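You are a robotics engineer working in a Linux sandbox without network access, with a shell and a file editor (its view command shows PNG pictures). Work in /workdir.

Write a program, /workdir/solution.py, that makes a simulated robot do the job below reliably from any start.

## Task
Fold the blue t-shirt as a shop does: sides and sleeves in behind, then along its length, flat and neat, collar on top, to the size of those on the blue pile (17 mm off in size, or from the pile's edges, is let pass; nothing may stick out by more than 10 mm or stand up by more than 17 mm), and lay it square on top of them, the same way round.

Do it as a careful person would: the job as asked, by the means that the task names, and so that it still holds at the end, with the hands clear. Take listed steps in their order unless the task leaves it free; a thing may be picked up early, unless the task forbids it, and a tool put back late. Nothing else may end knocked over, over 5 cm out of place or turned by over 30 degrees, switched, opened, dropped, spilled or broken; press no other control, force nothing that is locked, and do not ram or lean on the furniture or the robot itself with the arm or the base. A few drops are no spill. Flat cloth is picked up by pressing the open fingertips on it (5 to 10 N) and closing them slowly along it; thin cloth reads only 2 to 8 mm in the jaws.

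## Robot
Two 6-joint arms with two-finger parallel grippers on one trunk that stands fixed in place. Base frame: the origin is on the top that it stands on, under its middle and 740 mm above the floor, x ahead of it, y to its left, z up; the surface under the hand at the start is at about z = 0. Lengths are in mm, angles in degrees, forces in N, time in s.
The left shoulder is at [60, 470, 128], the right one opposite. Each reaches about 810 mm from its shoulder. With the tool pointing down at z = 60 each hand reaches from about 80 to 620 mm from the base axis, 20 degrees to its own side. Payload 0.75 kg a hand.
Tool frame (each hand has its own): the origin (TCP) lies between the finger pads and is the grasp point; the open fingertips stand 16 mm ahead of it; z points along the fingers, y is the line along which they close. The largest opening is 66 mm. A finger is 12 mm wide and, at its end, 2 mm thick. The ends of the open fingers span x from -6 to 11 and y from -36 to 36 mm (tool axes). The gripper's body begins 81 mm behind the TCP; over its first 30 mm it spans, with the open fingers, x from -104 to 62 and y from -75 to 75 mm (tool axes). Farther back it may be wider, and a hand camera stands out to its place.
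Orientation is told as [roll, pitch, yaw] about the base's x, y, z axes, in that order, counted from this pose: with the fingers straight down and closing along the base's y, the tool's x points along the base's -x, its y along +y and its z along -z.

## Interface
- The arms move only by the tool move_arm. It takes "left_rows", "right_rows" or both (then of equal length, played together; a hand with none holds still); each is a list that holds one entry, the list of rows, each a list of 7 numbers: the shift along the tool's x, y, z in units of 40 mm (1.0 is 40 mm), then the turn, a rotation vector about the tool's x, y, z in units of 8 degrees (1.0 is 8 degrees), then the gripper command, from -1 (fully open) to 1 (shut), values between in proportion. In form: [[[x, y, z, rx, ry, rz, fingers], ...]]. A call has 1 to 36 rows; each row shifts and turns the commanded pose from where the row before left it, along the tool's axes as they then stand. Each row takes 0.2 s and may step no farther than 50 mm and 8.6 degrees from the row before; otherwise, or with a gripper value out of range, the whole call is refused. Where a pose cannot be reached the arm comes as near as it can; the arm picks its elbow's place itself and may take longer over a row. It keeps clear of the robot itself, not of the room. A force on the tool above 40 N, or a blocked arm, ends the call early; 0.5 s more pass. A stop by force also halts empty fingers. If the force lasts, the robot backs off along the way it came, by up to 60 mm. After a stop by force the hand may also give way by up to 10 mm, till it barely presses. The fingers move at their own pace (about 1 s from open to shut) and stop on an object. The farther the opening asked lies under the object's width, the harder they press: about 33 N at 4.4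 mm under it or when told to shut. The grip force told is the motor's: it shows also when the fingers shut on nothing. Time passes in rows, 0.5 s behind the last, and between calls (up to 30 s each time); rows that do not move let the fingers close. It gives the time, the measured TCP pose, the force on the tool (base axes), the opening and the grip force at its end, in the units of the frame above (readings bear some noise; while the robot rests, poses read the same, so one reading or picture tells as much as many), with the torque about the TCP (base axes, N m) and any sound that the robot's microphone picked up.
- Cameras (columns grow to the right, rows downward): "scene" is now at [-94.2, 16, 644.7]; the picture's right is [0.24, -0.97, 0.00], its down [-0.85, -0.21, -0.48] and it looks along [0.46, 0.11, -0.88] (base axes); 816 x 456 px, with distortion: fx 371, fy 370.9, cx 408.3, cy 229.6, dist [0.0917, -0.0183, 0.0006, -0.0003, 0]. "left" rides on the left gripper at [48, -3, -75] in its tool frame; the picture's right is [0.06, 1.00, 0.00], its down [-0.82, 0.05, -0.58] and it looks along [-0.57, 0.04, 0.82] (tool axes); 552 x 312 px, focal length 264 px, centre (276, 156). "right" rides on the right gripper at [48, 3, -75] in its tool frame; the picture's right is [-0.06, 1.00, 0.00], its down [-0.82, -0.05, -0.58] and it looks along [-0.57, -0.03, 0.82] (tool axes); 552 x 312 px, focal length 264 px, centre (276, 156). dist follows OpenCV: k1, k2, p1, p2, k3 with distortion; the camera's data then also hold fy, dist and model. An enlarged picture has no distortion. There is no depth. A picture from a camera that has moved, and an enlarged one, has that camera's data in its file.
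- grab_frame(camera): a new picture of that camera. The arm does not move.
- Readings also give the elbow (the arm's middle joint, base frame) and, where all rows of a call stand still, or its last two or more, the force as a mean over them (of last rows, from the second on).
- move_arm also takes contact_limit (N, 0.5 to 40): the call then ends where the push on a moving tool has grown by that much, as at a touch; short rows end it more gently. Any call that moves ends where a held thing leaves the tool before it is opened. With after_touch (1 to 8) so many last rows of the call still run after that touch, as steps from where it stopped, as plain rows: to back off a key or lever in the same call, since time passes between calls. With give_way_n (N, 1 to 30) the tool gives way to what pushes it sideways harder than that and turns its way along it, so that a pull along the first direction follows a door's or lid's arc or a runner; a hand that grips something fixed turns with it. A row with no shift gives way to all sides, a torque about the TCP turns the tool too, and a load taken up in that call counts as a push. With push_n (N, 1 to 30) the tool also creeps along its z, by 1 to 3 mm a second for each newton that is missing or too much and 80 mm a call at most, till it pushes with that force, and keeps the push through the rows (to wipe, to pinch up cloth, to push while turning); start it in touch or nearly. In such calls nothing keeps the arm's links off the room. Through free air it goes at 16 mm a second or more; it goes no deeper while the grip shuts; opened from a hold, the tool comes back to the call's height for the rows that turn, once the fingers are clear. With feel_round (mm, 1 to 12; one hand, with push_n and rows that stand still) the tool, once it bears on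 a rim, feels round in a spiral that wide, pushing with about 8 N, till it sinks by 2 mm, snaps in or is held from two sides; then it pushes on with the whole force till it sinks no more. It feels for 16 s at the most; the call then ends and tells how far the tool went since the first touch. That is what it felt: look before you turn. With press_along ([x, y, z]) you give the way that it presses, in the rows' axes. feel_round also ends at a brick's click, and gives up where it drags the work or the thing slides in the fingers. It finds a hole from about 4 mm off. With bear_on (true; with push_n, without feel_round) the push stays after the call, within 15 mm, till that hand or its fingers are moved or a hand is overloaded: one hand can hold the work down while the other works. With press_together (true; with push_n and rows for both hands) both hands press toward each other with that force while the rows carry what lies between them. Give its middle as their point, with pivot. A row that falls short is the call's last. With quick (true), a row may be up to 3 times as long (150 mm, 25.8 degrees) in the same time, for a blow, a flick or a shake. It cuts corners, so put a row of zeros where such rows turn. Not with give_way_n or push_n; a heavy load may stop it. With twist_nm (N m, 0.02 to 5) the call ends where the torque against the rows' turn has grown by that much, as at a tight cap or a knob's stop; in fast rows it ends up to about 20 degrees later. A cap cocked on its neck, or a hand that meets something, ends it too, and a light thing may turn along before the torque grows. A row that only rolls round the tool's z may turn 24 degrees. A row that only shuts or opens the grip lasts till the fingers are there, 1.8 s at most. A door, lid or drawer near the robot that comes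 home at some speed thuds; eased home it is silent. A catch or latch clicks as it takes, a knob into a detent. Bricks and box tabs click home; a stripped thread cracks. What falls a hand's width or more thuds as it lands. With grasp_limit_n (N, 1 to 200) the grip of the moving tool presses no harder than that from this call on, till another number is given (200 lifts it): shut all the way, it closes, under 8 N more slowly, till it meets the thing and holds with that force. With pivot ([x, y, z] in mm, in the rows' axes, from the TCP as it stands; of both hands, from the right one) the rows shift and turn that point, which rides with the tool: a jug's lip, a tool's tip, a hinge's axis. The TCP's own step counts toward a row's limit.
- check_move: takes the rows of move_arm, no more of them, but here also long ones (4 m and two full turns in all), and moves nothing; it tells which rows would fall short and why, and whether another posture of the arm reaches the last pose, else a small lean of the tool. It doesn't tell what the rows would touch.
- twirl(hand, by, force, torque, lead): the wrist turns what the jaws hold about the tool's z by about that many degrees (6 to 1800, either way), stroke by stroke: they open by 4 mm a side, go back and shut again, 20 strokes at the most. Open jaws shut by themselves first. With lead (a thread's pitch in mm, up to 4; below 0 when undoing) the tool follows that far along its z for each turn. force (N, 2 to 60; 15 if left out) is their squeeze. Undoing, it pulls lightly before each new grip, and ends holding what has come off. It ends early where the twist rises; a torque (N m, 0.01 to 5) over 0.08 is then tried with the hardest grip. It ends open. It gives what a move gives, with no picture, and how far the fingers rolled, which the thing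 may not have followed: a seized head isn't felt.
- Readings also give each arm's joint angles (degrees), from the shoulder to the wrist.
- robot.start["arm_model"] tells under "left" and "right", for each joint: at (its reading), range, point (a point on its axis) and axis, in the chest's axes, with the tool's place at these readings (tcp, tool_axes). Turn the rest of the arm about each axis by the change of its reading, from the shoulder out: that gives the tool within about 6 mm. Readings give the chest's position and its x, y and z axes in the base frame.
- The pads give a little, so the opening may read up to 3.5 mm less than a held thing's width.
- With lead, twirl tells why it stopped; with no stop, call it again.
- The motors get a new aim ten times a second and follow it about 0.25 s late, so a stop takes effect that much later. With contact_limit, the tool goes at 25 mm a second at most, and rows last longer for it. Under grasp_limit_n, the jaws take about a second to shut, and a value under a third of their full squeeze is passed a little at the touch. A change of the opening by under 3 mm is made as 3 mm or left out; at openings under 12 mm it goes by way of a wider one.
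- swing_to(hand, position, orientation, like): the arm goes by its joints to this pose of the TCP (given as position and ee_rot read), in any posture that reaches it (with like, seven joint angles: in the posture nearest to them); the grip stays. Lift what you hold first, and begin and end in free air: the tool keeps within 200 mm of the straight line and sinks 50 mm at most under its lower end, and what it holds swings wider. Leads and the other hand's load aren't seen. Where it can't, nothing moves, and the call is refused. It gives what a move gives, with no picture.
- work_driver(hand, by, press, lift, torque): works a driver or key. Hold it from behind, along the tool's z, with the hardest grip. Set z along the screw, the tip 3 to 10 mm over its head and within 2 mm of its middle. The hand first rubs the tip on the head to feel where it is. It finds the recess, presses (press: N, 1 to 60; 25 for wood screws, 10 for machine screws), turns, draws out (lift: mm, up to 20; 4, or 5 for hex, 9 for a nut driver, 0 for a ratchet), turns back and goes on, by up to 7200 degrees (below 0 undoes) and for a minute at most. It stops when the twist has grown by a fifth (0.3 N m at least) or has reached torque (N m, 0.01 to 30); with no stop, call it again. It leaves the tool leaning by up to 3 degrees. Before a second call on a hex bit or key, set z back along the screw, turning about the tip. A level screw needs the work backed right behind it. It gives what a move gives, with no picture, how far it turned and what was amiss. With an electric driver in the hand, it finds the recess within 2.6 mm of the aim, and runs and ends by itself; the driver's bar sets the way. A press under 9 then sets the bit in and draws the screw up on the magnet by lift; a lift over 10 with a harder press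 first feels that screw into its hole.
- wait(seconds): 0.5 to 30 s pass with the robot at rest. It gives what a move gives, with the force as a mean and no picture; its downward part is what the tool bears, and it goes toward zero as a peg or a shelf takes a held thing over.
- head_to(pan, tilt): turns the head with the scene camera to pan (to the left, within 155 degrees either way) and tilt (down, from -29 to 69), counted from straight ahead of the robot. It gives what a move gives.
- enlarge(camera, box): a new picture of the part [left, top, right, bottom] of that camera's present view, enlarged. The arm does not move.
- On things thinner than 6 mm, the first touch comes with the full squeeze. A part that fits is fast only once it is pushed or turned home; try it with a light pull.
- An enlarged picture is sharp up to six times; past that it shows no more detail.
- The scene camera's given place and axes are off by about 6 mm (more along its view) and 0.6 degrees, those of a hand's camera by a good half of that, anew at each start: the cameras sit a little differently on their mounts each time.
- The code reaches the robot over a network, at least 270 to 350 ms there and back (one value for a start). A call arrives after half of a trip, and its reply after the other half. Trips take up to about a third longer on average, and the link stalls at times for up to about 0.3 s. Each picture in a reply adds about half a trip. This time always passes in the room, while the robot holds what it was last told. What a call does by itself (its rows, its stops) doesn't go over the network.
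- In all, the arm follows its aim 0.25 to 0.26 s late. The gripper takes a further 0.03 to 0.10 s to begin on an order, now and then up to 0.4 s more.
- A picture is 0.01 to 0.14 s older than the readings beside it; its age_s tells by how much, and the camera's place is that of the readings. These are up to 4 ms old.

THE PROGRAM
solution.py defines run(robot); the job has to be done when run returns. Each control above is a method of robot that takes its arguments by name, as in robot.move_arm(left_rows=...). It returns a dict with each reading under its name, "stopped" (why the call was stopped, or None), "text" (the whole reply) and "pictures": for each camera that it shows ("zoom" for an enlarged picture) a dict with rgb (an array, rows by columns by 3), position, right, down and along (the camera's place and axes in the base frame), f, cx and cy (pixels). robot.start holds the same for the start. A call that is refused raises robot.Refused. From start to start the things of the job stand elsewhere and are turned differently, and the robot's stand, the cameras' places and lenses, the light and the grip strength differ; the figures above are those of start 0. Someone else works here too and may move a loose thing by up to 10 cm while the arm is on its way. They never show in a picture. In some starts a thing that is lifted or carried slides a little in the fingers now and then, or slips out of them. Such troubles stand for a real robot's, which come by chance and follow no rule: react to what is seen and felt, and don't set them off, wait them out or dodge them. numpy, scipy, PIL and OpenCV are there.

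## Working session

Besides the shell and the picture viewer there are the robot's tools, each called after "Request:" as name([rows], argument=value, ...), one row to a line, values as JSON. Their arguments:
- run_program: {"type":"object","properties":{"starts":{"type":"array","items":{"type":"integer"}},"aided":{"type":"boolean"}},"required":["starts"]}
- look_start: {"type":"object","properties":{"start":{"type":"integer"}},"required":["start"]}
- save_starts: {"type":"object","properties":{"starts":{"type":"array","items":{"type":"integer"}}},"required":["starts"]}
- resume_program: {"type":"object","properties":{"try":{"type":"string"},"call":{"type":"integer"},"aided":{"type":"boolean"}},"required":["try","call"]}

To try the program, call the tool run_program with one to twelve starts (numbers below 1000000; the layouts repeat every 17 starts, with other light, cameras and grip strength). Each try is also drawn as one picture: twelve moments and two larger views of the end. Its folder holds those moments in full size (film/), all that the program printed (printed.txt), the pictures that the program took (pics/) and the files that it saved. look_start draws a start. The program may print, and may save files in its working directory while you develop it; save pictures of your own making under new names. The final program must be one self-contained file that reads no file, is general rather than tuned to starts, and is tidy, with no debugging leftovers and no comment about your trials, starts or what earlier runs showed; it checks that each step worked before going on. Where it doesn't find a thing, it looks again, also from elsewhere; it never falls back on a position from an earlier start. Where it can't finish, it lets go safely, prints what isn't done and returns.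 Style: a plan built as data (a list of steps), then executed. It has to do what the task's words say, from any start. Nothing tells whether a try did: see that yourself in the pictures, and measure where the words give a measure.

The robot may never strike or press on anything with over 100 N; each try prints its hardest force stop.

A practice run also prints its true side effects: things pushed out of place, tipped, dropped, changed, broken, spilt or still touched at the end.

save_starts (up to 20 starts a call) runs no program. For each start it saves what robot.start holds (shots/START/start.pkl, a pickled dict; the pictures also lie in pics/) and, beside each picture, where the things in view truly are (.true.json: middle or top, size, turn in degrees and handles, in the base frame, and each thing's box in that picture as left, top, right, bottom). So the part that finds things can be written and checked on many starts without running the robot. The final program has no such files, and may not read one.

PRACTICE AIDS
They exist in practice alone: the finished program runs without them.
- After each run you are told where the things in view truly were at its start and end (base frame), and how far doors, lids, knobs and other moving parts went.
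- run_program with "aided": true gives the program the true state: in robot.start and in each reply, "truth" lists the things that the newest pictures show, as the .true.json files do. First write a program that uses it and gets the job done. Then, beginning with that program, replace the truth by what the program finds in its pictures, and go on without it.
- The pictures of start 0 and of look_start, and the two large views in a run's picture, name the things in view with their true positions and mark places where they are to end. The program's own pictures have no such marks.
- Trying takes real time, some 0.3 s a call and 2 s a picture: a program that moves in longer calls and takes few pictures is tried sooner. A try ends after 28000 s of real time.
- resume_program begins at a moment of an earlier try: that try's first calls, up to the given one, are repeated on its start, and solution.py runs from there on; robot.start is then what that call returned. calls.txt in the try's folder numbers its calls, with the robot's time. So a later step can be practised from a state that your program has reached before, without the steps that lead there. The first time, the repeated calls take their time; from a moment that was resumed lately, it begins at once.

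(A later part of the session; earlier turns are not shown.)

```bash
cd /workdir; cat src/3_arms.py src/4_job.py
```

```text
# ---------------------------------------------------------------- arms

HANDS = ('left', 'right')
SIDE = {'left': 1, 'right': -1}
DOWN = np.diag([-1.0, 1.0, -1.0])
FINGERTIP, WRIST_TO_TIP, UPPER_ARM, FOREARM = 16.0, 215.7, 305.9, 300.0
SHOULDER = {hand: np.array([60.0, 470.0 * SIDE[hand], 128.0]) for hand in HANDS}

Pose = namedtuple('Pose', 'tip axes')


def pointing(yaw, lean=0.0, sway=0.0):
    """Tool axes: fingers down, closing across yaw, leant to point along yaw, swayed to point to its left."""
    return about('z', yaw) @ about('x', sway) @ about('y', -lean) @ DOWN


def between(a, b, share):
    return Pose(a.tip + share * (b.tip - a.tip), a.axes @ rotation(share * turn_between(a.axes, b.axes)))


def shifted(pose, by):
    return Pose(pose.tip + by, pose.axes)


def raised(pose, height):
    return shifted(pose, height * UP)


def effort(a, b, step):
    """How many rows the way from pose a to pose b takes."""
    return max(np.linalg.norm(b.tip - a.tip) / step, np.linalg.norm(turn_between(a.axes, b.axes)) / 7.5, 1e-4)


def tool_directions():
    a, b = (grid.ravel() for grid in np.meshgrid(*[np.arange(-100, 100.1, 2.5)] * 2))
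    tilt = np.hypot(a, b)
    scale = np.sin(np.radians(tilt)) / np.maximum(tilt, 1e-9)
    return np.c_[a * scale, b * scale, -np.cos(np.radians(tilt))][tilt <= 100]


DIRECTIONS = tool_directions()


def arm_angles(wrist):
    """For wrists, counted from the shoulder: the arm's bearing, and the upper arm's and forearm's angles from upright."""
    x, y, z = wrist.T
    span = np.clip(np.linalg.norm(wrist, axis=-1), 60, 605)
    upper = np.arctan2(np.hypot(x, y), z) - np.arccos((UPPER_ARM ** 2 + span ** 2 - FOREARM ** 2) / (2 * UPPER_ARM * span))
    lower = upper + np.pi - np.arccos((UPPER_ARM ** 2 + FOREARM ** 2 - span ** 2) / (2 * UPPER_ARM * FOREARM))
    return np.arctan2(y, x), upper, lower


class Arm:
    """The geometry of one arm; offsets tells how far its joints truly stand off their readings."""

    def __init__(self, hand, offsets=np.zeros(6)):
        self.side, self.shoulder, self.offsets = SIDE[hand], SHOULDER[hand], offsets

    def joints(self, pose):
        swing, upper, lower = np.degrees(arm_angles(pose.tip - WRIST_TO_TIP * pose.axes[:, 2] - self.shoulder))
        wrist = (about('z', swing) @ about('y', lower)).T @ pose.axes
        roll, twist = bearing(wrist[:, 2]), bearing(wrist[2] * (-1, 1, 1))
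        return np.array([swing, upper, lower - upper, roll, np.degrees(np.arccos(np.clip(wrist[2, 2], -1, 1))), twist])

    def forward(self, joints):
        swing, upper, elbow, roll, bend, twist = joints
        first = about('z', swing) @ about('y', upper)
        second = first @ about('y', elbow)
        axes = second @ about('z', roll) @ about('y', bend) @ about('z', twist)
        return Pose(self.shoulder + UPPER_ARM * first[:, 2] + FOREARM * second[:, 2] + WRIST_TO_TIP * axes[:, 2], axes)

    def bent(self, pose, by):
        joints = self.joints(pose)
        before, after = self.forward(joints), self.forward(joints + by)
        return Pose(pose.tip + after.tip - before.tip, after.axes)

    def truly(self, read):
        return self.bent(read, self.offsets)

    def as_read(self, pose):
        return self.bent(pose, -self.offsets)

    def slack(self, tip, directions):
        """Room to spare, in mm, with the tool along each direction; below 0 the arm cannot get there."""
        wrist = tip - directions * WRIST_TO_TIP - self.shoulder
        out, stretch = np.hypot(wrist[:, 0], wrist[:, 1]), np.linalg.norm(wrist, axis=1)
        swing, upper, lower = arm_angles(wrist)
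        forward = np.cos(swing) * directions[:, 0] + np.sin(swing) * directions[:, 1]
        bend = np.degrees(np.arccos(np.clip(np.sin(lower) * forward + np.cos(lower) * directions[:, 2], -1, 1)))
        droop = np.degrees(np.arctan2(forward, directions[:, 2]) % (2 * np.pi) - lower)
        swing, upper = np.degrees(swing) - self.offsets[0], np.degrees(upper) - self.offsets[1]
        return np.min([595 - stretch, stretch - 170, out - 120, 3 * (120 - bend), 2 * (droop - 10), 5 * (79 - upper),
                       np.radians(74.5 + self.side * swing) * out], axis=0)

    def reaches(self, pose):
        return self.slack(pose.tip, pose.axes[None, :, 2])[0] >= 0

    def within_reach(self, pose):
        """The pose, leant no more than the arm needs to get there."""
        if self.reaches(pose):
            return pose
        direction = pose.axes[:, 2]
        best = DIRECTIONS[np.argmax(DIRECTIONS @ direction + 0.2 * np.minimum(self.slack(pose.tip, DIRECTIONS), 0))]
        axis = np.cross(direction, best)
        sine = max(np.linalg.norm(axis), 1e-9)
        return Pose(pose.tip, rotation(axis / sine * np.degrees(np.arctan2(sine, direction @ best))) @ pose.axes)

    def strain(self, pose):
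        """By how many degrees the tool has to lean away from the pose; more where even that does not get it there."""
        best = self.within_reach(pose)
        short = max(0.0, -self.slack(best.tip, best.axes[None, :, 2])[0])
        return float(np.linalg.norm(turn_between(pose.axes, best.axes)) + 2 * short)

    def pinch_pose(self, spot, yaw, lean):
        """A reachable pose near the wanted yaw and lean in which both fingertips touch down beside the spot."""
        options = [(turn, tilt) for turn in range(-45, 46, 3) for tilt in range(-36, 49, 3)]
        axes = np.array([pointing(yaw + turn, tilt) for turn, tilt in options])
        room = np.min([self.slack(spot + z * UP, axes[:, :, 2]) for z in (-12, 45)], axis=0) - 6
        cost = np.array([2 * abs(turn) + abs(tilt - lean) for turn, tilt in options]) - 20 * np.minimum(room, 0)
        best = np.argmin(cost)
        return Pose(spot - (2.5 + 5 * np.tanh(options[best][1] / 10)) * axes[best][:, 0], axes[best])


Sighting = namedtuple('Sighting', 'hand joints camera rays noise')


def sighting(hand, read, picture, outline, z):
    """The rays from a hand's camera to the cloth's edge near the outline, in the tool's axes; None if it shows little."""
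    rays = picture.rays(cloth_edge(picture.rgb))
    rays /= np.linalg.norm(rays, axis=1, keepdims=True)
    rays = rays[rays[:, 2] < -0.4]
    span = (z - picture.position[2]) / rays[:, 2]
    near = np.flatnonzero(outline.distance(meet_plane(picture.position, rays, z)) < 25 + 0.12 * span)
    if len(near) < 80:
        return None
    near = near[::len(near) // 150 + 1]
    return Sighting(hand, Arm(hand).joints(read), (picture.position - read.tip) @ read.axes, rays[near] @ read.axes,
                    0.5 + 0.003 * span[near] / -rays[near, 2])


def calibrate(sightings, outline, z):
    """Both arms with their joints' offsets, the frame in which the outline truly lies, and the share of rays that fit."""
    first = {'left': 3, 'right': 15}
    arm_spread = [1.5, 1, 1, 3, 2.5, 3] + [2.2] * 3 + [0.2] * 3

    def place(x):
        points = []
        for seen in sightings:
            offsets, mount = x[first[seen.hand]:][:12].reshape(2, 6)
            tip, axes = Arm(seen.hand).forward(seen.joints + offsets)
            points.append(meet_plane(tip + axes @ (seen.camera + mount[:3]), seen.rays @ (axes @ rotation(mount[3:])).T, z))
        return Frame(x[:2], x[2]).local(np.vstack(points))

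    noise = np.concatenate([seen.noise for seen in sightings])
    x = outline.fit(place, [8, 8, 0.6] + 2 * arm_spread, noise, rounds=24, worth=15 * len(sightings))
    arms = {hand: Arm(hand, x[first[hand]:][:6]) for hand in HANDS}
    return arms, Frame(x[:2], x[2]), float(np.mean(outline.distance(place(x)) < 2.5 * noise))


class Arms:
    """Moves the fingertips of both hands through true poses."""

    def __init__(self, robot):
        self.robot, self.reading = robot, robot.start
        self.gap = {hand: self.opening(hand) for hand in HANDS}
        self.use({hand: Arm(hand) for hand in HANDS})

    def use(self, arms):
        self.arm, self.aim = arms, {}
        self.take_stock(HANDS)

    def read(self, hand):
        roll, pitch, yaw = self.reading[hand + '_ee_rot']
        axes = about('z', yaw) @ about('y', pitch) @ about('x', roll) @ DOWN
        return Pose(np.array(self.reading[hand + '_position']) + FINGERTIP * axes[:, 2], axes)

    def pose(self, hand):
        return self.arm[hand].truly(self.read(hand))

    def opening(self, hand):
        return self.reading[hand + '_gripper_width']

    def take_stock(self, hands):
        """Counts the next moves from where the hands have come to rest."""
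        for hand in hands:
            self.aim[hand] = self.pose(hand)

    def play(self, tracks, **how):
        """Runs equally long lists of (pose, gap), a row for each."""
        count = len(next(iter(tracks.values())))
        for first in range(0, count, 36):
            rows = {hand + '_rows': [[self.row(hand, *item) for item in track[first:first + 36]]]
                    for hand, track in tracks.items()}
            self.reading = self.robot.move_arm(**rows, **how)
            stopped = self.reading['stopped']
            if stopped or 'out of reach' in self.reading['text']:
                self.take_stock(tracks)
                require(not stopped or 'left the tool' in stopped, stopped)
                return

    def row(self, hand, pose, gap):
        last, new = self.arm[hand].as_read(self.aim[hand]), self.arm[hand].as_read(pose)
        shift = last.axes.T @ (new.tip - last.tip - FINGERTIP * (new.axes[:, 2] - last.axes[:, 2]))
        self.aim[hand], self.gap[hand] = pose, gap
        return [*map(float, shift / 40), *map(float, turn_between(last.axes, new.axes) / 8), float(np.clip(1 - gap / 33, -1, 1))]

    def travel(self, paths, step=30.0, gap=None):
        """Takes the hands together through equally long lists of poses, leaning the tools where they must."""
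        keys = {hand: [self.aim[hand]] for hand in paths}
        for hand, path in paths.items():
            for a, b in zip([self.aim[hand]] + path, path):
                keys[hand] += [self.arm[hand].within_reach(between(a, b, share)) for share in (0.25, 0.5, 0.75, 1.0)]
        rows = np.max([[effort(a, b, step) for a, b in zip(path, path[1:])] for path in keys.values()], axis=0)
        clock = np.r_[0, np.cumsum(rows)]
        marks = np.interp(np.linspace(0, clock[-1], int(np.ceil(clock[-1])) + 1)[1:], clock, np.arange(len(clock)))
        starts = np.minimum(marks.astype(int), len(rows) - 1)
        self.play({hand: [(between(path[i], path[i + 1], mark - i), self.gap[hand] if gap is None else gap)
                          for i, mark in zip(starts, marks)] for hand, path in keys.items()})

    def arrive(self, goals, within, tries=2):
        """Makes up for what the soft joints left short of the goals."""
        for _ in range(tries):
            self.take_stock(goals)
            off = {hand: [goal] for hand, goal in goals.items() if np.linalg.norm(goal.tip - self.aim[hand].tip) > within}
            if not off:
                return
            self.travel(off, 15)
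        self.take_stock(goals)

    def follow(self, paths, step, within):
        self.travel(paths, step)
        self.arrive({hand: self.arm[hand].within_reach(path[-1]) for hand, path in paths.items()}, within)

    def set_gap(self, hands, gap, grasp_limit_n=200):
        self.play({hand: [(self.aim[hand], gap)] for hand in hands}, grasp_limit_n=grasp_limit_n)


# ---------------------------------------------------------------- skills

TABLE = (-140, 670), (-520, 560)
JOINT_LAG = 4.0

# Where a hand's camera looks at the open shirt from: s, t, turn, lean, sway, distance.
VIEWS = [(170, -60, -60, 10, -20, 150), (330, -70, -20, -20, 15, 260), (330, 70, 30, 20, 20, 140),
         (170, 70, 65, -10, -15, 270), (250, 0, 50, 25, -25, 200), (300, 0, 0, 0, 0, 290),
         (200, 0, -35, 25, 25, 230), (330, 0, -65, -5, 0, 130)]


class Worker:
    """Seeing, and handling cloth."""

    def __init__(self, robot):
        self.robot, self.arms = robot, Arms(robot)
        self.scene, self.zoom, self.fix = None, None, np.zeros(6)
        self.holding = set()

    def turn_head(self, pan, tilt):
        self.robot.head_to(pan=pan, tilt=tilt)
        self.scene = self.robot.grab_frame(camera='scene')['pictures']['scene']
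        return TopView(Picture(self.scene, self.fix), BASE, *TABLE, 2, 2)

    def look(self, frame, span_s, span_t, z, cell=1.0):
        """A new, enlarged view of a part of the top."""
        corners = Picture(self.scene).project(np.array([frame.at(s, t, z) for s in span_s for t in span_t]))
        size = self.scene['rgb'].shape[1::-1]
        box = np.r_[np.clip(corners.min(0) - 8, 0, size), np.clip(corners.max(0) + 8, 0, size)]
        self.zoom = self.robot.enlarge(camera='scene', box=[int(v) for v in box])['pictures']['zoom']
        return TopView(Picture(self.zoom, self.fix), frame, span_s, span_t, z, cell)

    def find(self, place, *window):
        """The piece of blue cloth nearest to a place, in a new view."""
        patches = self.look(*window).patches()
        require(patches, 'no blue cloth is seen where it should be')
        return min(patches, key=lambda patch: np.linalg.norm(patch.centre - place[:2]))

    def has_moved(self, patch):
        view = self.look(*patch.window)
        return (view.wood & patch.inside).sum() * view.cell ** 2 > 900

    def park(self, hands=HANDS):
        aim = self.arms.aim
        self.arms.travel({hand: [raised(aim[hand], max(0, 140 - aim[hand].tip[2])),
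                                 Pose(np.array([340.0, 440 * SIDE[hand], 220]), pointing(-90 * SIDE[hand]))]
                          for hand in hands}, 45)

    def sightings(self, hand, shirt, outline):
        seen = []
        for s, t, turn, lean, sway, distance in VIEWS:
            spot = shirt.at(s, t)
            axes = pointing(bearing(spot - SHOULDER[hand]) + turn, lean, sway)
            tip = np.maximum(spot - axes @ (-0.35, 0, 0.94) * distance, (150, -1000, 110))
            self.arms.travel({hand: [Pose(tip, axes)]}, 45)
            picture = Picture(self.robot.grab_frame(camera=hand)['pictures'][hand])
            seen.append(sighting(hand, self.arms.read(hand), picture, outline, 2))
        self.arms.take_stock([hand])
        self.park([hand])
        return [view for view in seen if view]

    def hover(self, grips, gap):
        self.arms.travel({hand: [raised(grip, 110), raised(grip, 40)] for hand, grip in grips.items()}, 45, gap)
        self.arms.take_stock(grips)

    def press(self, grips, gap, force):
        """Presses the open fingertips on what lies under them; gives the setting that keeps up the push."""
        arms = self.arms
        arms.follow({hand: [raised(grip, 10)] for hand, grip in grips.items()}, 10, 3)
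        down = np.mean([-grip.axes[2] for grip in grips.values()], axis=0)
        push = dict(push_n=force, press_along=[float(v) for v in down / np.linalg.norm(down)])
        for rows in (9, 4, 4, 4):
            before = {hand: arms.pose(hand).tip[2] for hand in grips}
            arms.play({hand: [(arms.aim[hand], gap)] * rows for hand in grips}, **push)
            if all(before[hand] - arms.pose(hand).tip[2] < 0.8 for hand in grips):
                break
        return push

    def gather(self, grips, gap, force, to):
        """Closes the pressing fingertips along the cloth; gives where they stood on it."""
        arms = self.arms
        push = self.press(grips, gap, force)
        spots = {hand: arms.pose(hand).tip for hand in grips}
        gaps = np.linspace(gap, to, int((gap - to) / 15) + 2)[1:]
        arms.play({hand: [(arms.aim[hand], width) for width in gaps] for hand in grips}, **push)
        if to == 0:
            arms.set_gap(grips, 0, grasp_limit_n=24)
        arms.take_stock(grips)
        return spots

    def pinch(self, grips, gap, force, thickness):
        """Pinches up the cloth, anew with a hand that got less than thickness; gives where the hands hold it."""
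        arms, grips, spots = self.arms, dict(grips), {}
        for extra, aside in ((0, 5), (2, -10), (4, 0)):
            self.holding |= set(grips)
            spots.update(self.gather(grips, gap, force + extra, 0))
            grips = {hand: shifted(grip, aside * grip.axes[:, 0] * LEVEL)
                     for hand, grip in grips.items() if arms.opening(hand) < thickness}
            if not grips:
                return spots
            self.release(grips, 20)
            arms.travel({hand: [raised(grip, 40)] for hand, grip in grips.items()}, 10, gap)
            arms.take_stock(grips)
        raise Trouble('the fingers do not get hold of the cloth')

    def carry(self, paths, step=30.0, within=3.0):
        self.arms.follow(paths, step, within)
        require(all(self.arms.opening(hand) > 1.2 for hand in self.holding), 'the cloth has slipped out of the fingers')

    def release(self, hands, gap, ways=(50 * UP,)):
        arms = self.arms
        arms.set_gap(hands, gap)
        self.holding -= set(hands)
        arms.travel({hand: [shifted(arms.aim[hand], way) for way in ways] for hand in hands}, 20)
        arms.take_stock(hands)

    def drag(self, spot, yaw, distance):
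        """Slides cloth along yaw under the right hand's fingertips; they go edge first, so as not to hook into it."""
        arms = self.arms
        grip = {'right': arms.arm['right'].pinch_pose(spot, yaw, 0)}
        self.hover(grip, 40)
        push = self.press(grip, 40, 2)
        way = (distance + np.sign(distance) * JOINT_LAG) * heading(yaw)
        arms.play({'right': [(shifted(arms.aim['right'], way * row / 6), 40) for row in range(1, 7)]}, **push)
        arms.take_stock(grip)
        arms.travel({'right': [raised(arms.aim['right'], 50)]}, 20)
        self.park(grip)

    def tap(self, poses, gap):
        """Dips the right hand's fingertips to each of the poses."""
        arms = self.arms
        arms.travel({'right': [raised(poses[0], 120), raised(poses[0], 60)]}, 45, gap)
        track = [arms.aim['right']]
        for pose in poses:
            last, over = track[-1], raised(pose, 60)
            rows = int(effort(last, over, 40)) + 1
            track += [between(last, over, (row + 1) / rows) for row in range(rows)]
            track += [raised(pose, height) for height in (60, 30, 12, 0, 0, 30, 60)]
        arms.play({'right': [(pose, gap) for pose in track[1:]]})

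    def let_go(self):
        """Sets down whatever the hands hold and takes them out of the way."""
        arms, troubles = self.arms, (Trouble, self.robot.Refused)
        arms.take_stock(HANDS)
        if self.holding:
            with suppress(*troubles):
                arms.travel({hand: [raised(arms.aim[hand], min(0, 70 - arms.aim[hand].tip[2]))] for hand in self.holding}, 20)
            with suppress(*troubles):
                self.release(list(self.holding), 40)
        for hand in HANDS:
            with suppress(*troubles):
                arms.take_stock([hand])
                self.park([hand])
```

```bash
cd /workdir; cat src/5_steps.py; cat src/try.py; cat build.sh
```

```text
# ---------------------------------------------------------------- the job

HEAD_POSES = [(0, 64), (-14, 60), (14, 60), (0, 52)]
PILE_TOP = 42.0

# The sides are folded here. The left hand holds the collar end of the shirt's right fold, the right hand its hem end.
WORK = Frame((125, 12), 0)
STATION = {'left': 399.0, 'right': 24.0}
WIDTH = {'left': 176.0, 'right': 156.0}
GRIP_TO_FOLD = 16.0
# Ways of the left and the right hand as (t, z): the shirt is hung up, and its far side laid down under its middle.
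HANG_UP = [((40, 220), (40, 220)), ((-30, 366), (-30, 366)), ((-28, 366), (-64, 366))]
LAY_UNDER = [((2, 336), (-34, 336)), ((80, 258), (44, 258)), ((191, 173), (153, 149))]

# The fold across is gathered into a ridge, TOP_HALF from the collar, by two hands that lean in from its ends.
TOP_HALF = 226.0
LEAN = {'left': 48.0, 'right': 39.0}
SPREAD = 41.0
# The ridge's way over the pile as (s, height): the loose ends touch down at the far edge and are drawn straight.
LAY_DOWN = np.array([(116, 160), (76, 136), (42, 124), (24, 94), (-28, 36), (-50, 21)], float)
MOST_STRAIN = 44.0
# The pile may be shifted and turned by this much at most, to bring it within the left arm's reach.
NUDGE_SHIFT, NUDGE_TURN = 36.0, 22.0

# Rounds of patting: the fingers' gap, their height over the pile, and the s and t of the spots.
PATS = [(50, 5, (-95, -52, -9, 34, 77), (-45, 45)), (28, 3, (55, 12, -31, -74, -98), (-55, 0, 55))]
# Where the far edge of a shirt that lies square is seen, and how far off the pile's middle any of it may be seen.
FAR_EDGE, MOST_REACH = 98.0, (135.0, 112.0)


class Job(Worker):
    """The steps; each raises Trouble unless it has worked."""

    def __init__(self, robot):
        super().__init__(robot)
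        self.shirt = self.shirt_patch = self.pile = self.pile_patch = self.home = self.strip = None
        self.station, self.grip_axes, self.offset = {}, {}, {}
        self.fold = self.shortfall = 0.0

    def survey(self):
        self.park()
        for pan, tilt in HEAD_POSES:
            patches = self.turn_head(pan, tilt).patches()
            if len(patches) >= 2:
                self.shirt, miss = fit_open_shirt(patches[0])
                self.pile = Frame(patches[1].centre, 0)
                if miss < 9:
                    return
        raise Trouble('no open shirt is seen beside a pile')

    def measure_shirt(self):
        self.shirt_patch = self.find(self.shirt.at(230, 0), self.shirt, (-30, 480), (-290, 290), 2, 1.5)
        self.shirt, miss = fit_open_shirt(self.shirt_patch)
        require(miss < 7, 'the shirt does not lie open where it was seen')

    def measure_pile(self):
        for _ in range(3):
            last = self.pile
            self.pile_patch = self.find(last.origin, Frame(last.origin, 0), (-200, 180), (-180, 200), PILE_TOP - 10)
            top = Panel(self.pile_patch, collar_bearing(self.pile_patch))
            self.pile = top.frame.moved(top.length / 2, 3)
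            if np.linalg.norm(self.pile.origin - last.origin) < 30:
                break
        require(200 < top.length < 245 and 165 < top.width < 200, 'the pile is not seen whole')

    def tune(self):
        """Finds how far the arms and the scene camera truly stand off their readings."""
        self.fix = np.zeros(6)
        self.measure_shirt()
        self.fix = scene_fix(Picture(self.zoom), self.shirt_patch, self.shirt, 2)
        self.measure_shirt()
        outline = Outline(self.shirt_patch.corners)
        seen = [view for hand in HANDS for view in self.sightings(hand, self.shirt, outline)]
        require(not self.has_moved(self.shirt_patch), 'the shirt was moved')
        require(len(seen) >= 10, "the hands' cameras see too little of the shirt")
        arms, frame, share = calibrate(seen, outline, 2)
        require(share > 0.7, "the cameras do not agree on the shirt's outline")
        self.arms.use(arms)
        given, fixed = Picture(self.scene), Picture(self.scene, self.fix)
        self.fix = np.r_[(frame.at(*fixed.position) - given.position) @ given.axes,
                         turn_between(given.axes, about('z', frame.yaw) @ fixed.axes)]

    def pinch_side(self):
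        self.measure_shirt()
        arm, shirt = self.arms.arm, self.shirt
        spot = {hand: shirt.at(STATION[hand], SIDE[hand] - WIDTH[hand] / 2, 2) for hand in HANDS}
        grips = {'left': arm['left'].pinch_pose(spot['left'], shirt.yaw, 0),
                 'right': arm['right'].pinch_pose(spot['right'], shirt.yaw + 180, 15)}
        self.arms.travel({'left': [Pose(shirt.at(404, 60, 170), pointing(shirt.yaw))],
                          'right': [Pose(np.array([260.0, -80, 190]), pointing(120))]}, 45, 42)
        self.hover(grips, 42)
        require(not self.has_moved(self.shirt_patch), 'the shirt was moved')
        spots = self.pinch(grips, 42, 6, 2.0)
        self.station = {'left': shirt.local(spots['left'])[0] - 4, 'right': shirt.local(spots['right'])[0]}
        self.grip_axes = {hand: about('z', WORK.yaw - shirt.yaw) @ grips[hand].axes for hand in HANDS}

    def carry_side(self, way, step=30.0, within=3.0):
        self.carry({hand: [Pose(WORK.at(self.station[hand], *key[i]), self.grip_axes[hand]) for key in way]
                    for i, hand in enumerate(HANDS)}, step, within)

    def far_fold(self):
        """Where the fold opposite each hand lies, and where it lies at the shoulder."""
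        patches = self.look(WORK, (-30, 480), (-40, 260), 5).patches(4000)
        edge = WORK.local(np.vstack([np.empty((0, 2))] + [patch.edge[patch.free] for patch in patches]))
        edge = edge[(edge[:, 1] > 110) & (edge[:, 0] > 30) & (edge[:, 0] < 406)]
        slope, offset = line_through(*edge[edge[:, 0] < 390].T)
        return offset + slope * np.array([STATION[hand] for hand in HANDS]), edge[edge[:, 0] > 394, 1].max(initial=0)

    def lay_over_sides(self, higher):
        self.carry_side(HANG_UP, 35, 6)
        self.carry_side(LAY_UNDER + np.array([(0, higher), (0, 0)]))
        self.carry_side([[(12, 12)] * 2], 25)
        return np.array([WORK.local(self.arms.pose(hand).tip)[1] for hand in HANDS])

    def fold_sides(self):
        """Lays the hanging shirt down over its own sides, anew if a shoulder rolls under, and mends its width."""
        for higher in (0, 10, 10):
            near = self.lay_over_sides(higher)
            fold, shoulder = self.far_fold()
            if shoulder - near[0] + GRIP_TO_FOLD > WIDTH['left'] - 10:
                break
        excess = fold - near + GRIP_TO_FOLD - [WIDTH[hand] for hand in HANDS]
        if abs(excess.mean()) >= 3:
            excess = np.clip((excess + excess.mean()) / 2, -10, 20)
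            self.carry_side([np.c_[fold - 20, fold - near - 12], np.c_[fold + excess, fold - near + 8 - excess]], 30, 4)
            self.carry_side([np.c_[near + 2 * excess, (12, 12)]], 25)
        self.release(HANDS, 22)
        self.park()

    def measure_strip(self):
        middle = WORK.moved(0, 88)
        for spans in (((-60, 500), (-190, 190)), ((-170, 560), (-300, 300))):
            self.strip = Panel(self.find(middle.at(225, 0), middle, *spans, 4), middle.yaw)
            if 420 < self.strip.length < 470 and 145 < self.strip.width < 200:
                return
        raise Trouble('the shirt does not lie in a strip as wide as the pile')

    def strain(self, s, height):
        """How hard it is for the left hand to hold the ridge at this place over the pile."""
        return self.arms.arm['left'].strain(self.ridge_pose('left', self.pile.moved(0, 7), s, PILE_TOP + height))

    def push_pile(self, hand, s, slant, depth):
        """Pushes at the hand's own side of the pile, inward by depth and toward the collar by slant times that."""
        side = SIDE[hand]
        way = [Pose(self.pile.at(s + slant * inward, side * (97 - inward), z), pointing(self.pile.yaw - 90 * side, 15))
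               for inward, z in ((-37, 140), (-37, 40), (-37, 10), (depth, 10))]
        self.arms.travel({hand: way[:1]}, 45, 0)
        for pose in way[1:]:
            self.arms.follow({hand: [pose]}, 10, 3)
        self.arms.travel({hand: [way[2], way[0]]}, 20)
        self.park([hand])

    def nudge_pile(self):
        """Turns the pile a little if the left arm cannot get to its far edge, or not along to its near one."""
        self.measure_pile()
        self.home = self.home or self.pile
        for _ in range(4):
            spent = max(np.linalg.norm(self.pile.origin - self.home.origin) / NUDGE_SHIFT,
                        abs(self.pile.yaw - self.home.yaw) / NUDGE_TURN)
            depth = min(22.0, 36 * (1 - spent))
            if depth > 6 and self.strain(*LAY_DOWN[0]) > 36:
                self.push_pile('right', 76, 0.0, depth)
            elif depth > 6 and self.strain(*LAY_DOWN[-1]) > 60:
                self.push_pile('left', 70, 0.8, 0.8 * depth)
            else:
                break
            self.measure_pile()
        require(self.strain(*LAY_DOWN[0]) < 70, 'the pile lies out of reach')

    def pinch_fold(self):
        """Gathers the cloth twice, so that the ridge is tall and holds all layers."""
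        self.measure_strip()
        arms, strip = self.arms, self.strip.frame
        fold = min(self.strip.length, 447) - TOP_HALF
        grips = {hand: arms.arm[hand].pinch_pose(strip.at(fold, SIDE[hand] * (SPREAD + 1), 8), strip.yaw - 90 * SIDE[hand],
                                                 LEAN[hand]) for hand in HANDS}
        self.hover(grips, 66)
        require(not self.has_moved(self.strip.patch), 'the shirt was moved')
        spots = self.gather(grips, 66, 6, 12)
        drift = np.mean([(arms.aim[hand].tip - spots[hand]) @ strip.along for hand in HANDS]) * strip.along
        grips = {hand: shifted(grip, drift) for hand, grip in grips.items()}
        arms.follow({hand: [raised(grip, 32)] for hand, grip in grips.items()}, 12, 10)
        arms.set_gap(HANDS, 66)
        arms.take_stock(HANDS)
        held = {hand: strip.local(spot - drift) for hand, spot in self.pinch(grips, 66, 8, 4.0).items()}
        self.offset = {hand: held[hand][1] + 6 * SIDE[hand] for hand in HANDS}
        self.shortfall = np.mean([held[hand][0] for hand in HANDS]) - fold
        self.fold = fold + self.shortfall

    def ridge_pose(self, hand, frame, s, z):
        t = self.offset.get(hand, SPREAD * SIDE[hand])
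        return Pose(frame.at(s, t, z), pointing(frame.yaw - 90 * SIDE[hand], LEAN[hand]))

    def carry_ridge(self, hands, frame, way, step=30.0, within=4.0):
        self.carry({hand: [self.ridge_pose(hand, frame.moved(0, t), s, z) for s, t, z in way] for hand in hands}, step, within)

    def plan_lay(self):
        """The ridge's way as (s, t, z), and the last place on it to which the left hand can go along."""
        keys = np.arange(len(LAY_DOWN))
        s, height = (np.interp(np.arange(0, keys[-1] + 0.01, 0.25), keys, column) for column in LAY_DOWN.T)
        s += self.shortfall
        last = max([0] + [i for i in range(len(s)) if self.strain(s[i], height[i]) <= MOST_STRAIN])
        # Drawn by the right hand alone, the collar end strays to the right.
        lead = min(10.0, 0.4 * (s[last] - s[-1]))
        return np.c_[s, 7 + np.interp(s, (s[-1], 20), (0, lead)), PILE_TOP + height], last

    def bring_to_pile(self):
        for _ in range(3):
            self.carry_ridge(HANDS, self.strip.frame, [(self.fold, 0, 245)], 30, 6)
            self.measure_pile()
            self.carry_ridge(HANDS, self.pile, [self.plan_lay()[0][0] + 35 * UP])
            if not self.has_moved(self.pile_patch):
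                return
        raise Trouble('the pile keeps moving')

    def lay_down(self):
        """Both hands draw the ridge back as far as the left one can; the right one wipes it over."""
        way, last = self.plan_lay()
        self.carry_ridge(HANDS, self.pile, way[:last + 1], 22, 3)
        self.release(['left'], 34, [30 * UP - 60 * self.arms.aim['left'].axes[:, 2]])
        self.park(['left'])
        self.carry_ridge(['right'], self.pile, way[last:], 15, 3)
        self.release(['right'], 30, [z * UP - s * self.pile.along for s, z in ((12, 15), (45, 40), (45, 80))])
        self.park(['right'])

    def pat(self):
        pile, arm = self.pile, self.arms.arm['right']
        yaw = pile.yaw + (180 if pile.origin[0] < 175 else 0)
        for gap, height, rows, columns in PATS:
            spots = [pile.at(s, t * (-1) ** row, PILE_TOP + height) for row, s in enumerate(rows) for t in columns]
            self.tap([arm.pinch_pose(spot, yaw, 0) for spot in spots], gap)
        self.park(['right'])

    def measure_packet(self):
        return Packet(self.find(self.pile.origin, self.pile, (-190, 230), (-180, 180), PILE_TOP + 20), self.pile)

    def square_up(self):
        """Slides the collar end back over the pile if it has strayed to a side."""
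        for _ in range(2):
            off = self.measure_packet().collar_left + 1.5
            if abs(off) <= 11:
                return
            self.drag(self.pile.at(55, 0, PILE_TOP + 12), self.pile.yaw + 90, -np.clip(off, -22, 22))

    def inspect(self):
        packet = self.measure_packet()
        require(len(self.turn_head(*HEAD_POSES[0]).patches()) == 1, 'it does not lie on the pile')
        require(abs(packet.turn) < 12, 'it lies turned')
        require(max(abs(packet.collar_left), abs(packet.fold_left), abs(packet.far_edge - FAR_EDGE)) < 15,
                "it lies off the pile's edges")
        require(all(packet.reach < MOST_REACH), 'some of it sticks out')
        print('The shirt lies folded and square on the pile.')


Step = namedtuple('Step', 'goal action restart')

PLAN = [
    Step('find the shirt and the pile', Job.survey, Job.survey),
    Step('tune arms and cameras on the open shirt', Job.tune, Job.survey),
    Step('measure the pile', Job.measure_pile, Job.survey),
    Step("pinch the line of the shirt's right fold", Job.pinch_side, Job.survey),
    Step('fold sides and sleeves in behind', Job.fold_sides, Job.survey),
    Step('see that it lies in a strip', Job.measure_strip, Job.measure_strip),
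    Step('bring the pile within reach of both arms', Job.nudge_pile, Job.nudge_pile),
    Step('pinch the line of the fold across', Job.pinch_fold, Job.pinch_fold),
    Step('lift it and bring it to the pile', Job.bring_to_pile, Job.pinch_fold),
    Step('lay it on the pile, collar on top', Job.lay_down, None),
    Step('pat it flat', Job.pat, Job.pat),
    Step('square it up', Job.square_up, Job.square_up),
    Step('see that it lies square and neat', Job.inspect, None),
]


def run(robot):
    job, index, restarts = Job(robot), 0, 4
    while index < len(PLAN):
        step = PLAN[index]
        try:
            step.action(job)
            index += 1
        except (Trouble, ValueError, robot.Refused) as trouble:
            print(f'Could not {step.goal}: {trouble}.')
            job.let_go()
            if step.restart is None or restarts == 0:
                print('Not done: ' + '; '.join(left.goal for left in PLAN[index:]) + '.')
                return
            index, restarts = [other.action for other in PLAN].index(step.restart), restarts - 1
def truth_line(self, tag):
    T = self.robot.enlarge(camera='scene', box=[300, 100, 816, 456]).get('truth')
    if not T: return
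    P = max([t for t in T if t['name'].startswith('folded')], key=lambda t: t['centre'][2]); F = Frame(P['centre'], P['yaw'] + 90); S = [t for t in T if t['name'] == 'blue t-shirt'][0]
    k = F.local(np.array(S['corners'])); h = F.local(np.array(S['own_corners'][:2])).mean(0); f, n = k[k[:, 0] > 0].mean(0), k[k[:, 0] < 0].mean(0)
    log('TRUE %s far %+.0f %+.0f near %+.0f %+.0f hem %+.0f %+.0f top %.0f' % (tag, *f, *n, *h, S['top_z']))
_tl = truth_line
def truth_line(self, tag):
    try: _tl(self, tag)
    except Exception as e: log('TRUE', tag, 'n/a', repr(e))
_mp = Job.measure_packet
def measure_packet(self):
    p = _mp(self); truth_line(self, 'seen collar %+.0f fold %+.0f ahead %+.0f turn %+.0f reach %.0f %.0f |' % (p.collar_left, p.fold_left, p.far_edge - FAR_EDGE, p.turn, *p.reach)); return p
Job.measure_packet = measure_packet
_pp = Job.push_pile
def push_pile(self, hand, s, slant, depth):
    log('PUSH', hand, round(depth), r1(self.pile.origin[:2]), round(self.pile.yaw), round(self.strain(*LAY_DOWN[0])), round(self.strain(*LAY_DOWN[-1]))); _pp(self, hand, s, slant, depth)
Job.push_pile = push_pile
_ff = Job.far_fold; FORCE = [1]
def far_fold(self):
    fold, shoulder = _ff(self); log('FOLD', r1(fold), r1(shoulder), r1([WORK.local(self.arms.pose(hand).tip)[1] for hand in HANDS]))
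    if FORCE and FORCE.pop(): return fold, 0
    return fold, shoulder
Job.far_fold = far_fold
_over = overhead
def overhead(j, name='over.pkl'):
    _over(j, name); raw = len(RAW); sign = 1 if int(abs(j.pile.origin[0] * 1000)) % 2 else -1
    try:
        for d in (14 * sign, -14 * sign):
            log('TRUE extra drag', d); j.drag(j.pile.at(55, 0, PILE_TOP + 12), j.pile.yaw + 90, d); j.measure_packet()
    except Trouble as e: log('TRUE trouble', e)
    del RAW[raw:]
# build.sh            -> final program;   build.sh dev [TRY STEP] -> with logging (and resuming before STEP of TRY)
cat src/1_geometry.py src/2_vision.py src/3_arms.py src/4_job.py src/5_steps.py > solution.py
[ -n "$1" ] && cat src/9_dev.py >> solution.py
[ -n "$2" ] && python3 - $2 $3 <<'PY'
import sys,pickle,base64
st=pickle.load(open(f'/workdir/runs/{sys.argv[1]}/states.pkl','rb'))[sys.argv[2]]
open('/workdir/solution.py','a').write(f"\nRESUME = ({sys.argv[2]!r}, {base64.b64encode(pickle.dumps(st))!r})\n"); print('call',st['call'])
PY
[ -n "$1" ] && [ -f src/try.py ] && cat src/try.py >> solution.py
true
```

```bash
cd /workdir; cat dev/dry.py; cat src/9_dev.py; ls runs/032_start136 runs/032_start136/pics | head -80
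```

```text
"""kinematic dry run of solution.py with painted pictures: rows are checked and followed exactly"""
import sys,os,pickle,json,numpy as np,importlib.util,cv2,traceback
os.chdir('/tmp')
sp=importlib.util.spec_from_file_location('sol','/workdir/solution.py'); S=importlib.util.module_from_spec(sp); sp.loader.exec_module(S)
from scipy.spatial.transform import Rotation as Rot
R0=np.diag([-1.,1,-1]); SH={'left':np.array([60,470,128.]),'right':np.array([60,-470,128.])}
PILE=[(136,-213,18),(253,-287,-2),(182,-240,7),(108,-236,-4),(192,-231,1),(168,-257,-24),(214,-211,-16),(250,-201,8),(169,-247,-2),(201,-236,-23),(212,-159,14),(134,-231,-8),(263,-305,-24),(160,-218,18),(90,-190,0),(246,-283,27),(72,-223,18)]
def ik(h,C,R):
    w=C-R[:,2]*199.7-SH[h]; r=np.hypot(w[0],w[1]); d=np.hypot(r,w[2]); a1=np.degrees(np.arctan2(w[1],w[0])); dd=min(d,605.8)
    up=np.degrees(np.arctan2(r,w[2])-np.arccos((305.9**2+dd*dd-9e4)/(2*305.9*dd))); bend=180-np.degrees(np.arccos((305.9**2+9e4-dd*dd)/(2*305.9*300)))
    F=Rot.from_euler('ZY',[a1,up+bend],degrees=True).as_matrix(); a5,a6,a7=Rot.from_matrix(F.T@R).as_euler('ZYZ',degrees=True)
    return np.array([a1,up-11.3,bend+11.3,a5,a6,a7,d])
def rect(L,W): return np.array([(0,W/2),(L-12,W/2),(L,50),(L-12,0),(L,-50),(L-12,-W/2),(0,-W/2)])
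class Robot:
    class Refused(Exception): pass
    def __init__(s,i):
        s.start=pickle.load(open(f'/workdir/shots/{i}/start.pkl','rb')); tr=json.load(open(f'/workdir/shots/{i}/pics/000_scene.true.json'))['things']
        sh=[t for t in tr if t['name']=='blue t-shirt'][0]; oc=np.array(sh['own_corners'])[:,:2]; hem=(oc[0]+oc[1])/2
        s.shirt=(S.Frame(hem,S.bearing(np.array(sh['neck'][:2])-hem)),S.SHIRT,277); s.pile=(S.Frame(PILE[i][:2],PILE[i][2]).moved(-112),rect(224,181),60)
        s.C={h:np.array(s.start[h+'_position']) for h in SH}; s.R={h:Rot.from_euler('xyz',s.start[h+'_ee_rot'],degrees=True).as_matrix()@R0 for h in SH}; s.w={h:66 for h in SH}; s.t=0; s.q={}; s.stage=0
        s.cam=dict(position=[-94.,16,645],right=[0,-1,0],down=[-np.sin(np.radians(64)),0,-np.cos(np.radians(64))],along=[np.cos(np.radians(64)),0,-np.sin(np.radians(64))],f=371.,cx=408.,cy=228.)
    def paint(s,cam,size):
        u,v=np.meshgrid(np.arange(size[0]),np.arange(size[1])); d=((u-cam['cx'])/cam['f'])[...,None]*np.array(cam['right'])+((v-cam['cy'])/cam['f'])[...,None]*np.array(cam['down'])+np.array(cam['along'])
        im=np.zeros((size[1],size[0],3),np.uint8); im[:]=(150,75,55)
        for (fr,poly,pc),z in ((s.pile,32),(s.shirt,[2,4,50,50][min(s.stage,3)])):
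            tex=np.zeros((700,700),np.uint8); cv2.fillPoly(tex,[np.int32(poly+(100,350))],1); cv2.circle(tex,(100+pc+10,350),30,2,-1); cv2.rectangle(tex,(100+pc+30,340),(100+pc+70,360),2,-1); cv2.rectangle(tex,(100+pc-58,290),(100+pc-44,410),2,-1)
            p=np.array(cam['position']); P=p+d*((z-p[2])/np.minimum(d[...,2:],-1e-3)); m=cv2.remap(tex,(fr.local(P)+(100,350)).astype('f4'),None,cv2.INTER_NEAREST)
            im[m==1]=(55,95,130); im[m==2]=(215,205,170)
        return dict(cam,rgb=im)
    def grab_frame(s,camera):
        r=s.reply()
        if camera=='scene': r['pictures']={'scene':s.paint(s.cam,(816,456))}; return r
        R=s.R[camera]; cam=dict(position=s.C[camera]+R@[48,0,-75],right=R@[0,1,0],down=R@[-.82,0,-.572],along=R@[-.572,0,.82],f=264.,cx=276.,cy=156.)
        r['pictures']={camera:s.paint(cam,(552,312))}; return r
    def enlarge(s,camera,box):
        k=min(816/(box[2]-box[0]),453/(box[3]-box[1])); r=s.reply()
        cam=dict(s.cam,f=371*k,cx=408+(408-(box[0]+box[2])/2)*k,cy=226+(228-(box[1]+box[3])/2)*k); r['pictures']={'zoom':s.paint(cam,(816,453))}; return r
    def reply(s):
        r=dict(s.start); r['text']=''; r['time_s']=round(s.t,1); r['stopped']=None
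        for h in SH:
            r[h+'_position']=s.C[h].round(1).tolist(); r[h+'_ee_rot']=Rot.from_matrix(s.R[h]@R0).as_euler('xyz',degrees=True).round(1).tolist(); r[h+'_gripper_width']=max(s.w[h],[3.5,6,9,9][min(s.stage,3)])
            r[h+'_contact_force']=[0,0,14 if (s.C[h]+16*s.R[h][:,2])[2]<6 else 3]; r[h+'_joint angles']=ik(h,s.C[h],s.R[h]).round().tolist()
        return r
    def move_arm(s,**kw):
        was=s.w['left']
        for h in SH:
            for n,row in enumerate(kw.get(h+'_rows',[[]])[0]):
                assert np.linalg.norm(row[:3])*40<=50.01 and np.linalg.norm(row[3:6])*8<=8.6,(h,row)
                s.C[h]=s.C[h]+s.R[h]@row[:3]*40; s.R[h]=s.R[h]@Rot.from_rotvec(np.array(row[3:6])*8,degrees=True).as_matrix(); s.w[h]=33*(1-row[6])
                q=ik(h,s.C[h],s.R[h])
                if q[6]>604 or abs(q[0])>76.8 or q[1]>70 or q[4]>125 or q[4]<8 or abs(q[5])>173 or (h in s.q and abs(q-s.q[h])[3:6].max()>40): print('   DRY WARN',getattr(S,'TAG',''),h,n,s.C[h].round(),q.round())
                s.q[h]=q
        if s.stage==0 and s.w['left']<1 and s.C['left'][2]>100: s.lifted=True
        if s.stage==0 and s.__dict__.get('lifted'): s.shirt=(S.Frame((122,12+86),0),rect(443,170),277)
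        if was<1 and s.w['left']>1 and not (s.stage==1 and s.w['right']>1 and 'right_rows' not in kw or s.stage==1 and s.C['left'][2]>40):
            s.stage+=1; L,R=s.C['left'],s.C['right']
            if s.stage==1: s.shirt=(S.Frame(R,S.bearing(L-R)).moved(-22,78),rect(443,176),277)
            else: s.shirt=(S.Frame((L+R)/2,S.bearing(L-R)-90).moved(-32),rect(231,183),62) if s.stage==2 else s.shirt
        s.t+=.85+.2*max(len(kw.get(h+'_rows',[[]])[0]) for h in SH); return s.reply()
    def __getattr__(s,n): return lambda **kw: s.reply()
for i in sys.argv[1:]:
    print('=====',i)
    try: S.run(Robot(int(i)))
    except Exception: traceback.print_exc(limit=-3)


# ================================================================ DEV ONLY
import time, pickle, inspect as _ins, base64, zlib
LOG = open('log.txt', 'w'); RAW = []; T0 = time.time(); NOTE = []; _run = run
def log(*a): print(*a, file=LOG, flush=True)
def r1(a): return np.round(a, 1).tolist()
def where(): return '/'.join(f.function for f in _ins.stack(0)[::-1] if hasattr(Job, f.function) or f.function in ('arrive', 'overhead'))
class Spy:
    def __init__(self, robot): self.robot, self.start, self.Refused = robot, robot.start, robot.Refused; RAW.append(('start', '', {}, {k: v for k, v in robot.start.items() if k != 'pictures'}))
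    def __getattr__(self, name):
        def call(**kw):
            r = getattr(self.robot, name)(**kw); RAW.append((name, where(), kw, {k: v for k, v in r.items() if k != 'pictures'}))
            if name == 'move_arm':
                a = JOB[0].arms; old = a.reading; a.reading = r; log(f"{len(RAW)-1} {where()} t={r['time_s']}" + (f" STOP {r['stopped']}" if r['stopped'] else ''))
                for h in HANDS:
                    if h + '_rows' in kw: log(f"   {h[0]} aim={r1(a.aim[h].tip)} lag={r1(a.pose(h).tip-a.aim[h].tip)} F={r[h+'_contact_force']} w={r[h+'_gripper_width']} r={r[h+'_ee_rot']}")
                RAW[-1][3]['tips'] = {h: a.pose(h).tip for h in HANDS}; a.reading = old
                for l in r['text'].split('\n'):
                    if any(k in l for k in ('reach', 'sound', 'left the', 'slip')): log('   !!', l)
            return r
        return call
JOB = []
def plain(v):
    if isinstance(v, Frame): return ('Frame', v.origin, v.yaw)
    if isinstance(v, Panel): return ('Panel', v.frame.origin, v.frame.yaw, v.length, v.width)
    return v
def save(job, name):
    st = {k: plain(v) for k, v in job.__dict__.items() if k not in ('robot', 'arms', 'scene', 'zoom') and not k.endswith('_patch')}
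    st['offsets'] = {h: job.arms.arm[h].offsets for h in HANDS}; st['gaps'] = job.arms.gap; st['call'] = len(RAW) - 1
    STATES[name] = pickle.loads(pickle.dumps(st)); log('STATE', name, st['call'], 'real', round(time.time() - T0)); pickle.dump(STATES, open('states.pkl', 'wb')); pickle.dump(job.fix, open('fix.pkl', 'wb'))
STATES = {}
def load(job, st):
    for k, v in st.items():
        if isinstance(v, tuple) and v[0] == 'Frame': v = Frame(*v[1:])
        elif isinstance(v, tuple) and v[0] == 'Panel': p = Panel.__new__(Panel); p.frame = Frame(*v[1:3]); p.length, p.width = v[3:5]; v = p
        setattr(job, k, v)
    job.arms.use({h: Arm(h, st['offsets'][h]) for h in HANDS}); job.arms.gap = dict(st['gaps']); job.scene = job.robot.grab_frame(camera='scene')['pictures']['scene']
def overhead(j, name='over.pkl'):
    a, C = j.arms, j.pile; axes = pointing(bearing(C.origin - SHOULDER['right']) - 105, -40); spot = C.at(0, 0, 470) - axes @ (48, 0, -91)
    a.travel({'right': [Pose(C.at(40, 0, 260), pointing(C.yaw + 60)), Pose(spot, axes)]}, 45, 66)
    d = j.robot.grab_frame(camera='right')['pictures']['right']; read, true = a.read('right'), a.pose('right'); R = true.axes @ read.axes.T
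    pickle.dump(dict(d, position=true.tip + R @ (np.array(d['position']) - read.tip), **{k: R @ np.array(d[k]) for k in ('right', 'down', 'along')}), open(name, 'wb'))
    j.park(['right']); j.robot.grab_frame(camera='scene')
_init = Job.__init__
def init(self, robot):
    _init(self, robot); JOB.append(self)
    if RESUME: load(self, pickle.loads(base64.b64decode(RESUME[1])))
Job.__init__ = init
def watched(step):
    def action(job):
        save(job, step.action.__name__); step.action(job)
    return action
_release = Worker.release
def release(self, hands, *a):
    if 'lay_down' in where(): self.look(self.pile, (-170, 230), (-170, 170), 55)
    _release(self, hands, *a)
Worker.release = release
_pat = Job.pat
RESUME = None
def run(robot):
    global PLAN
    try:
        if RESUME: PLAN = PLAN[[s.action.__name__ for s in PLAN].index(RESUME[0]):]
        wrapped = {s.action: watched(s) for s in PLAN}; PLAN = [Step(s.goal, wrapped[s.action], wrapped.get(s.restart)) for s in PLAN]
        _run(Spy(robot)); j = JOB[0]
        if j.pile is not None and len(PLAN) > 1: save(j, 'end'); overhead(j)
    finally: pickle.dump(RAW, open('raw.pkl', 'wb'))
runs/032_start136:
calls.txt
film
film.png
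fix.pkl
log.txt
over.pkl
pics
printed.txt
raw.pkl
solution.py
states.pkl

runs/032_start136/pics:
000_left.json
000_left.png
000_right.json
000_right.png
000_scene.json
000_scene.png
003_scene.json
003_scene.png
004_zoom.json
004_zoom.png
005_zoom.json
005_zoom.png
007_left.json
007_left.png
010_left.json
010_left.png
012_left.json
012_left.png
015_left.json
015_left.png
017_left.json
017_left.png
020_left.json
020_left.png
022_left.json
022_left.png
025_left.json
025_left.png
029_right.json
029_right.png
031_right.json
031_right.png
034_right.json
034_right.png
036_right.json
036_right.png
039_right.json
039_right.png
041_right.json
041_right.png
044_right.json
044_right.png
046_right.json
046_right.png
049_zoom.json
049_zoom.png
050_zoom.json
050_zoom.png
051_zoom.json
051_zoom.png
052_zoom.json
052_zoom.png
056_zoom.json
056_zoom.png
073_zoom.json
073_zoom.png
086_zoom.json
086_zoom.png
087_zoom.json
087_zoom.png
089_zoom.json
089_zoom.png
091_zoom.json
091_zoom.png
114_zoom.json
114_zoom.png
```

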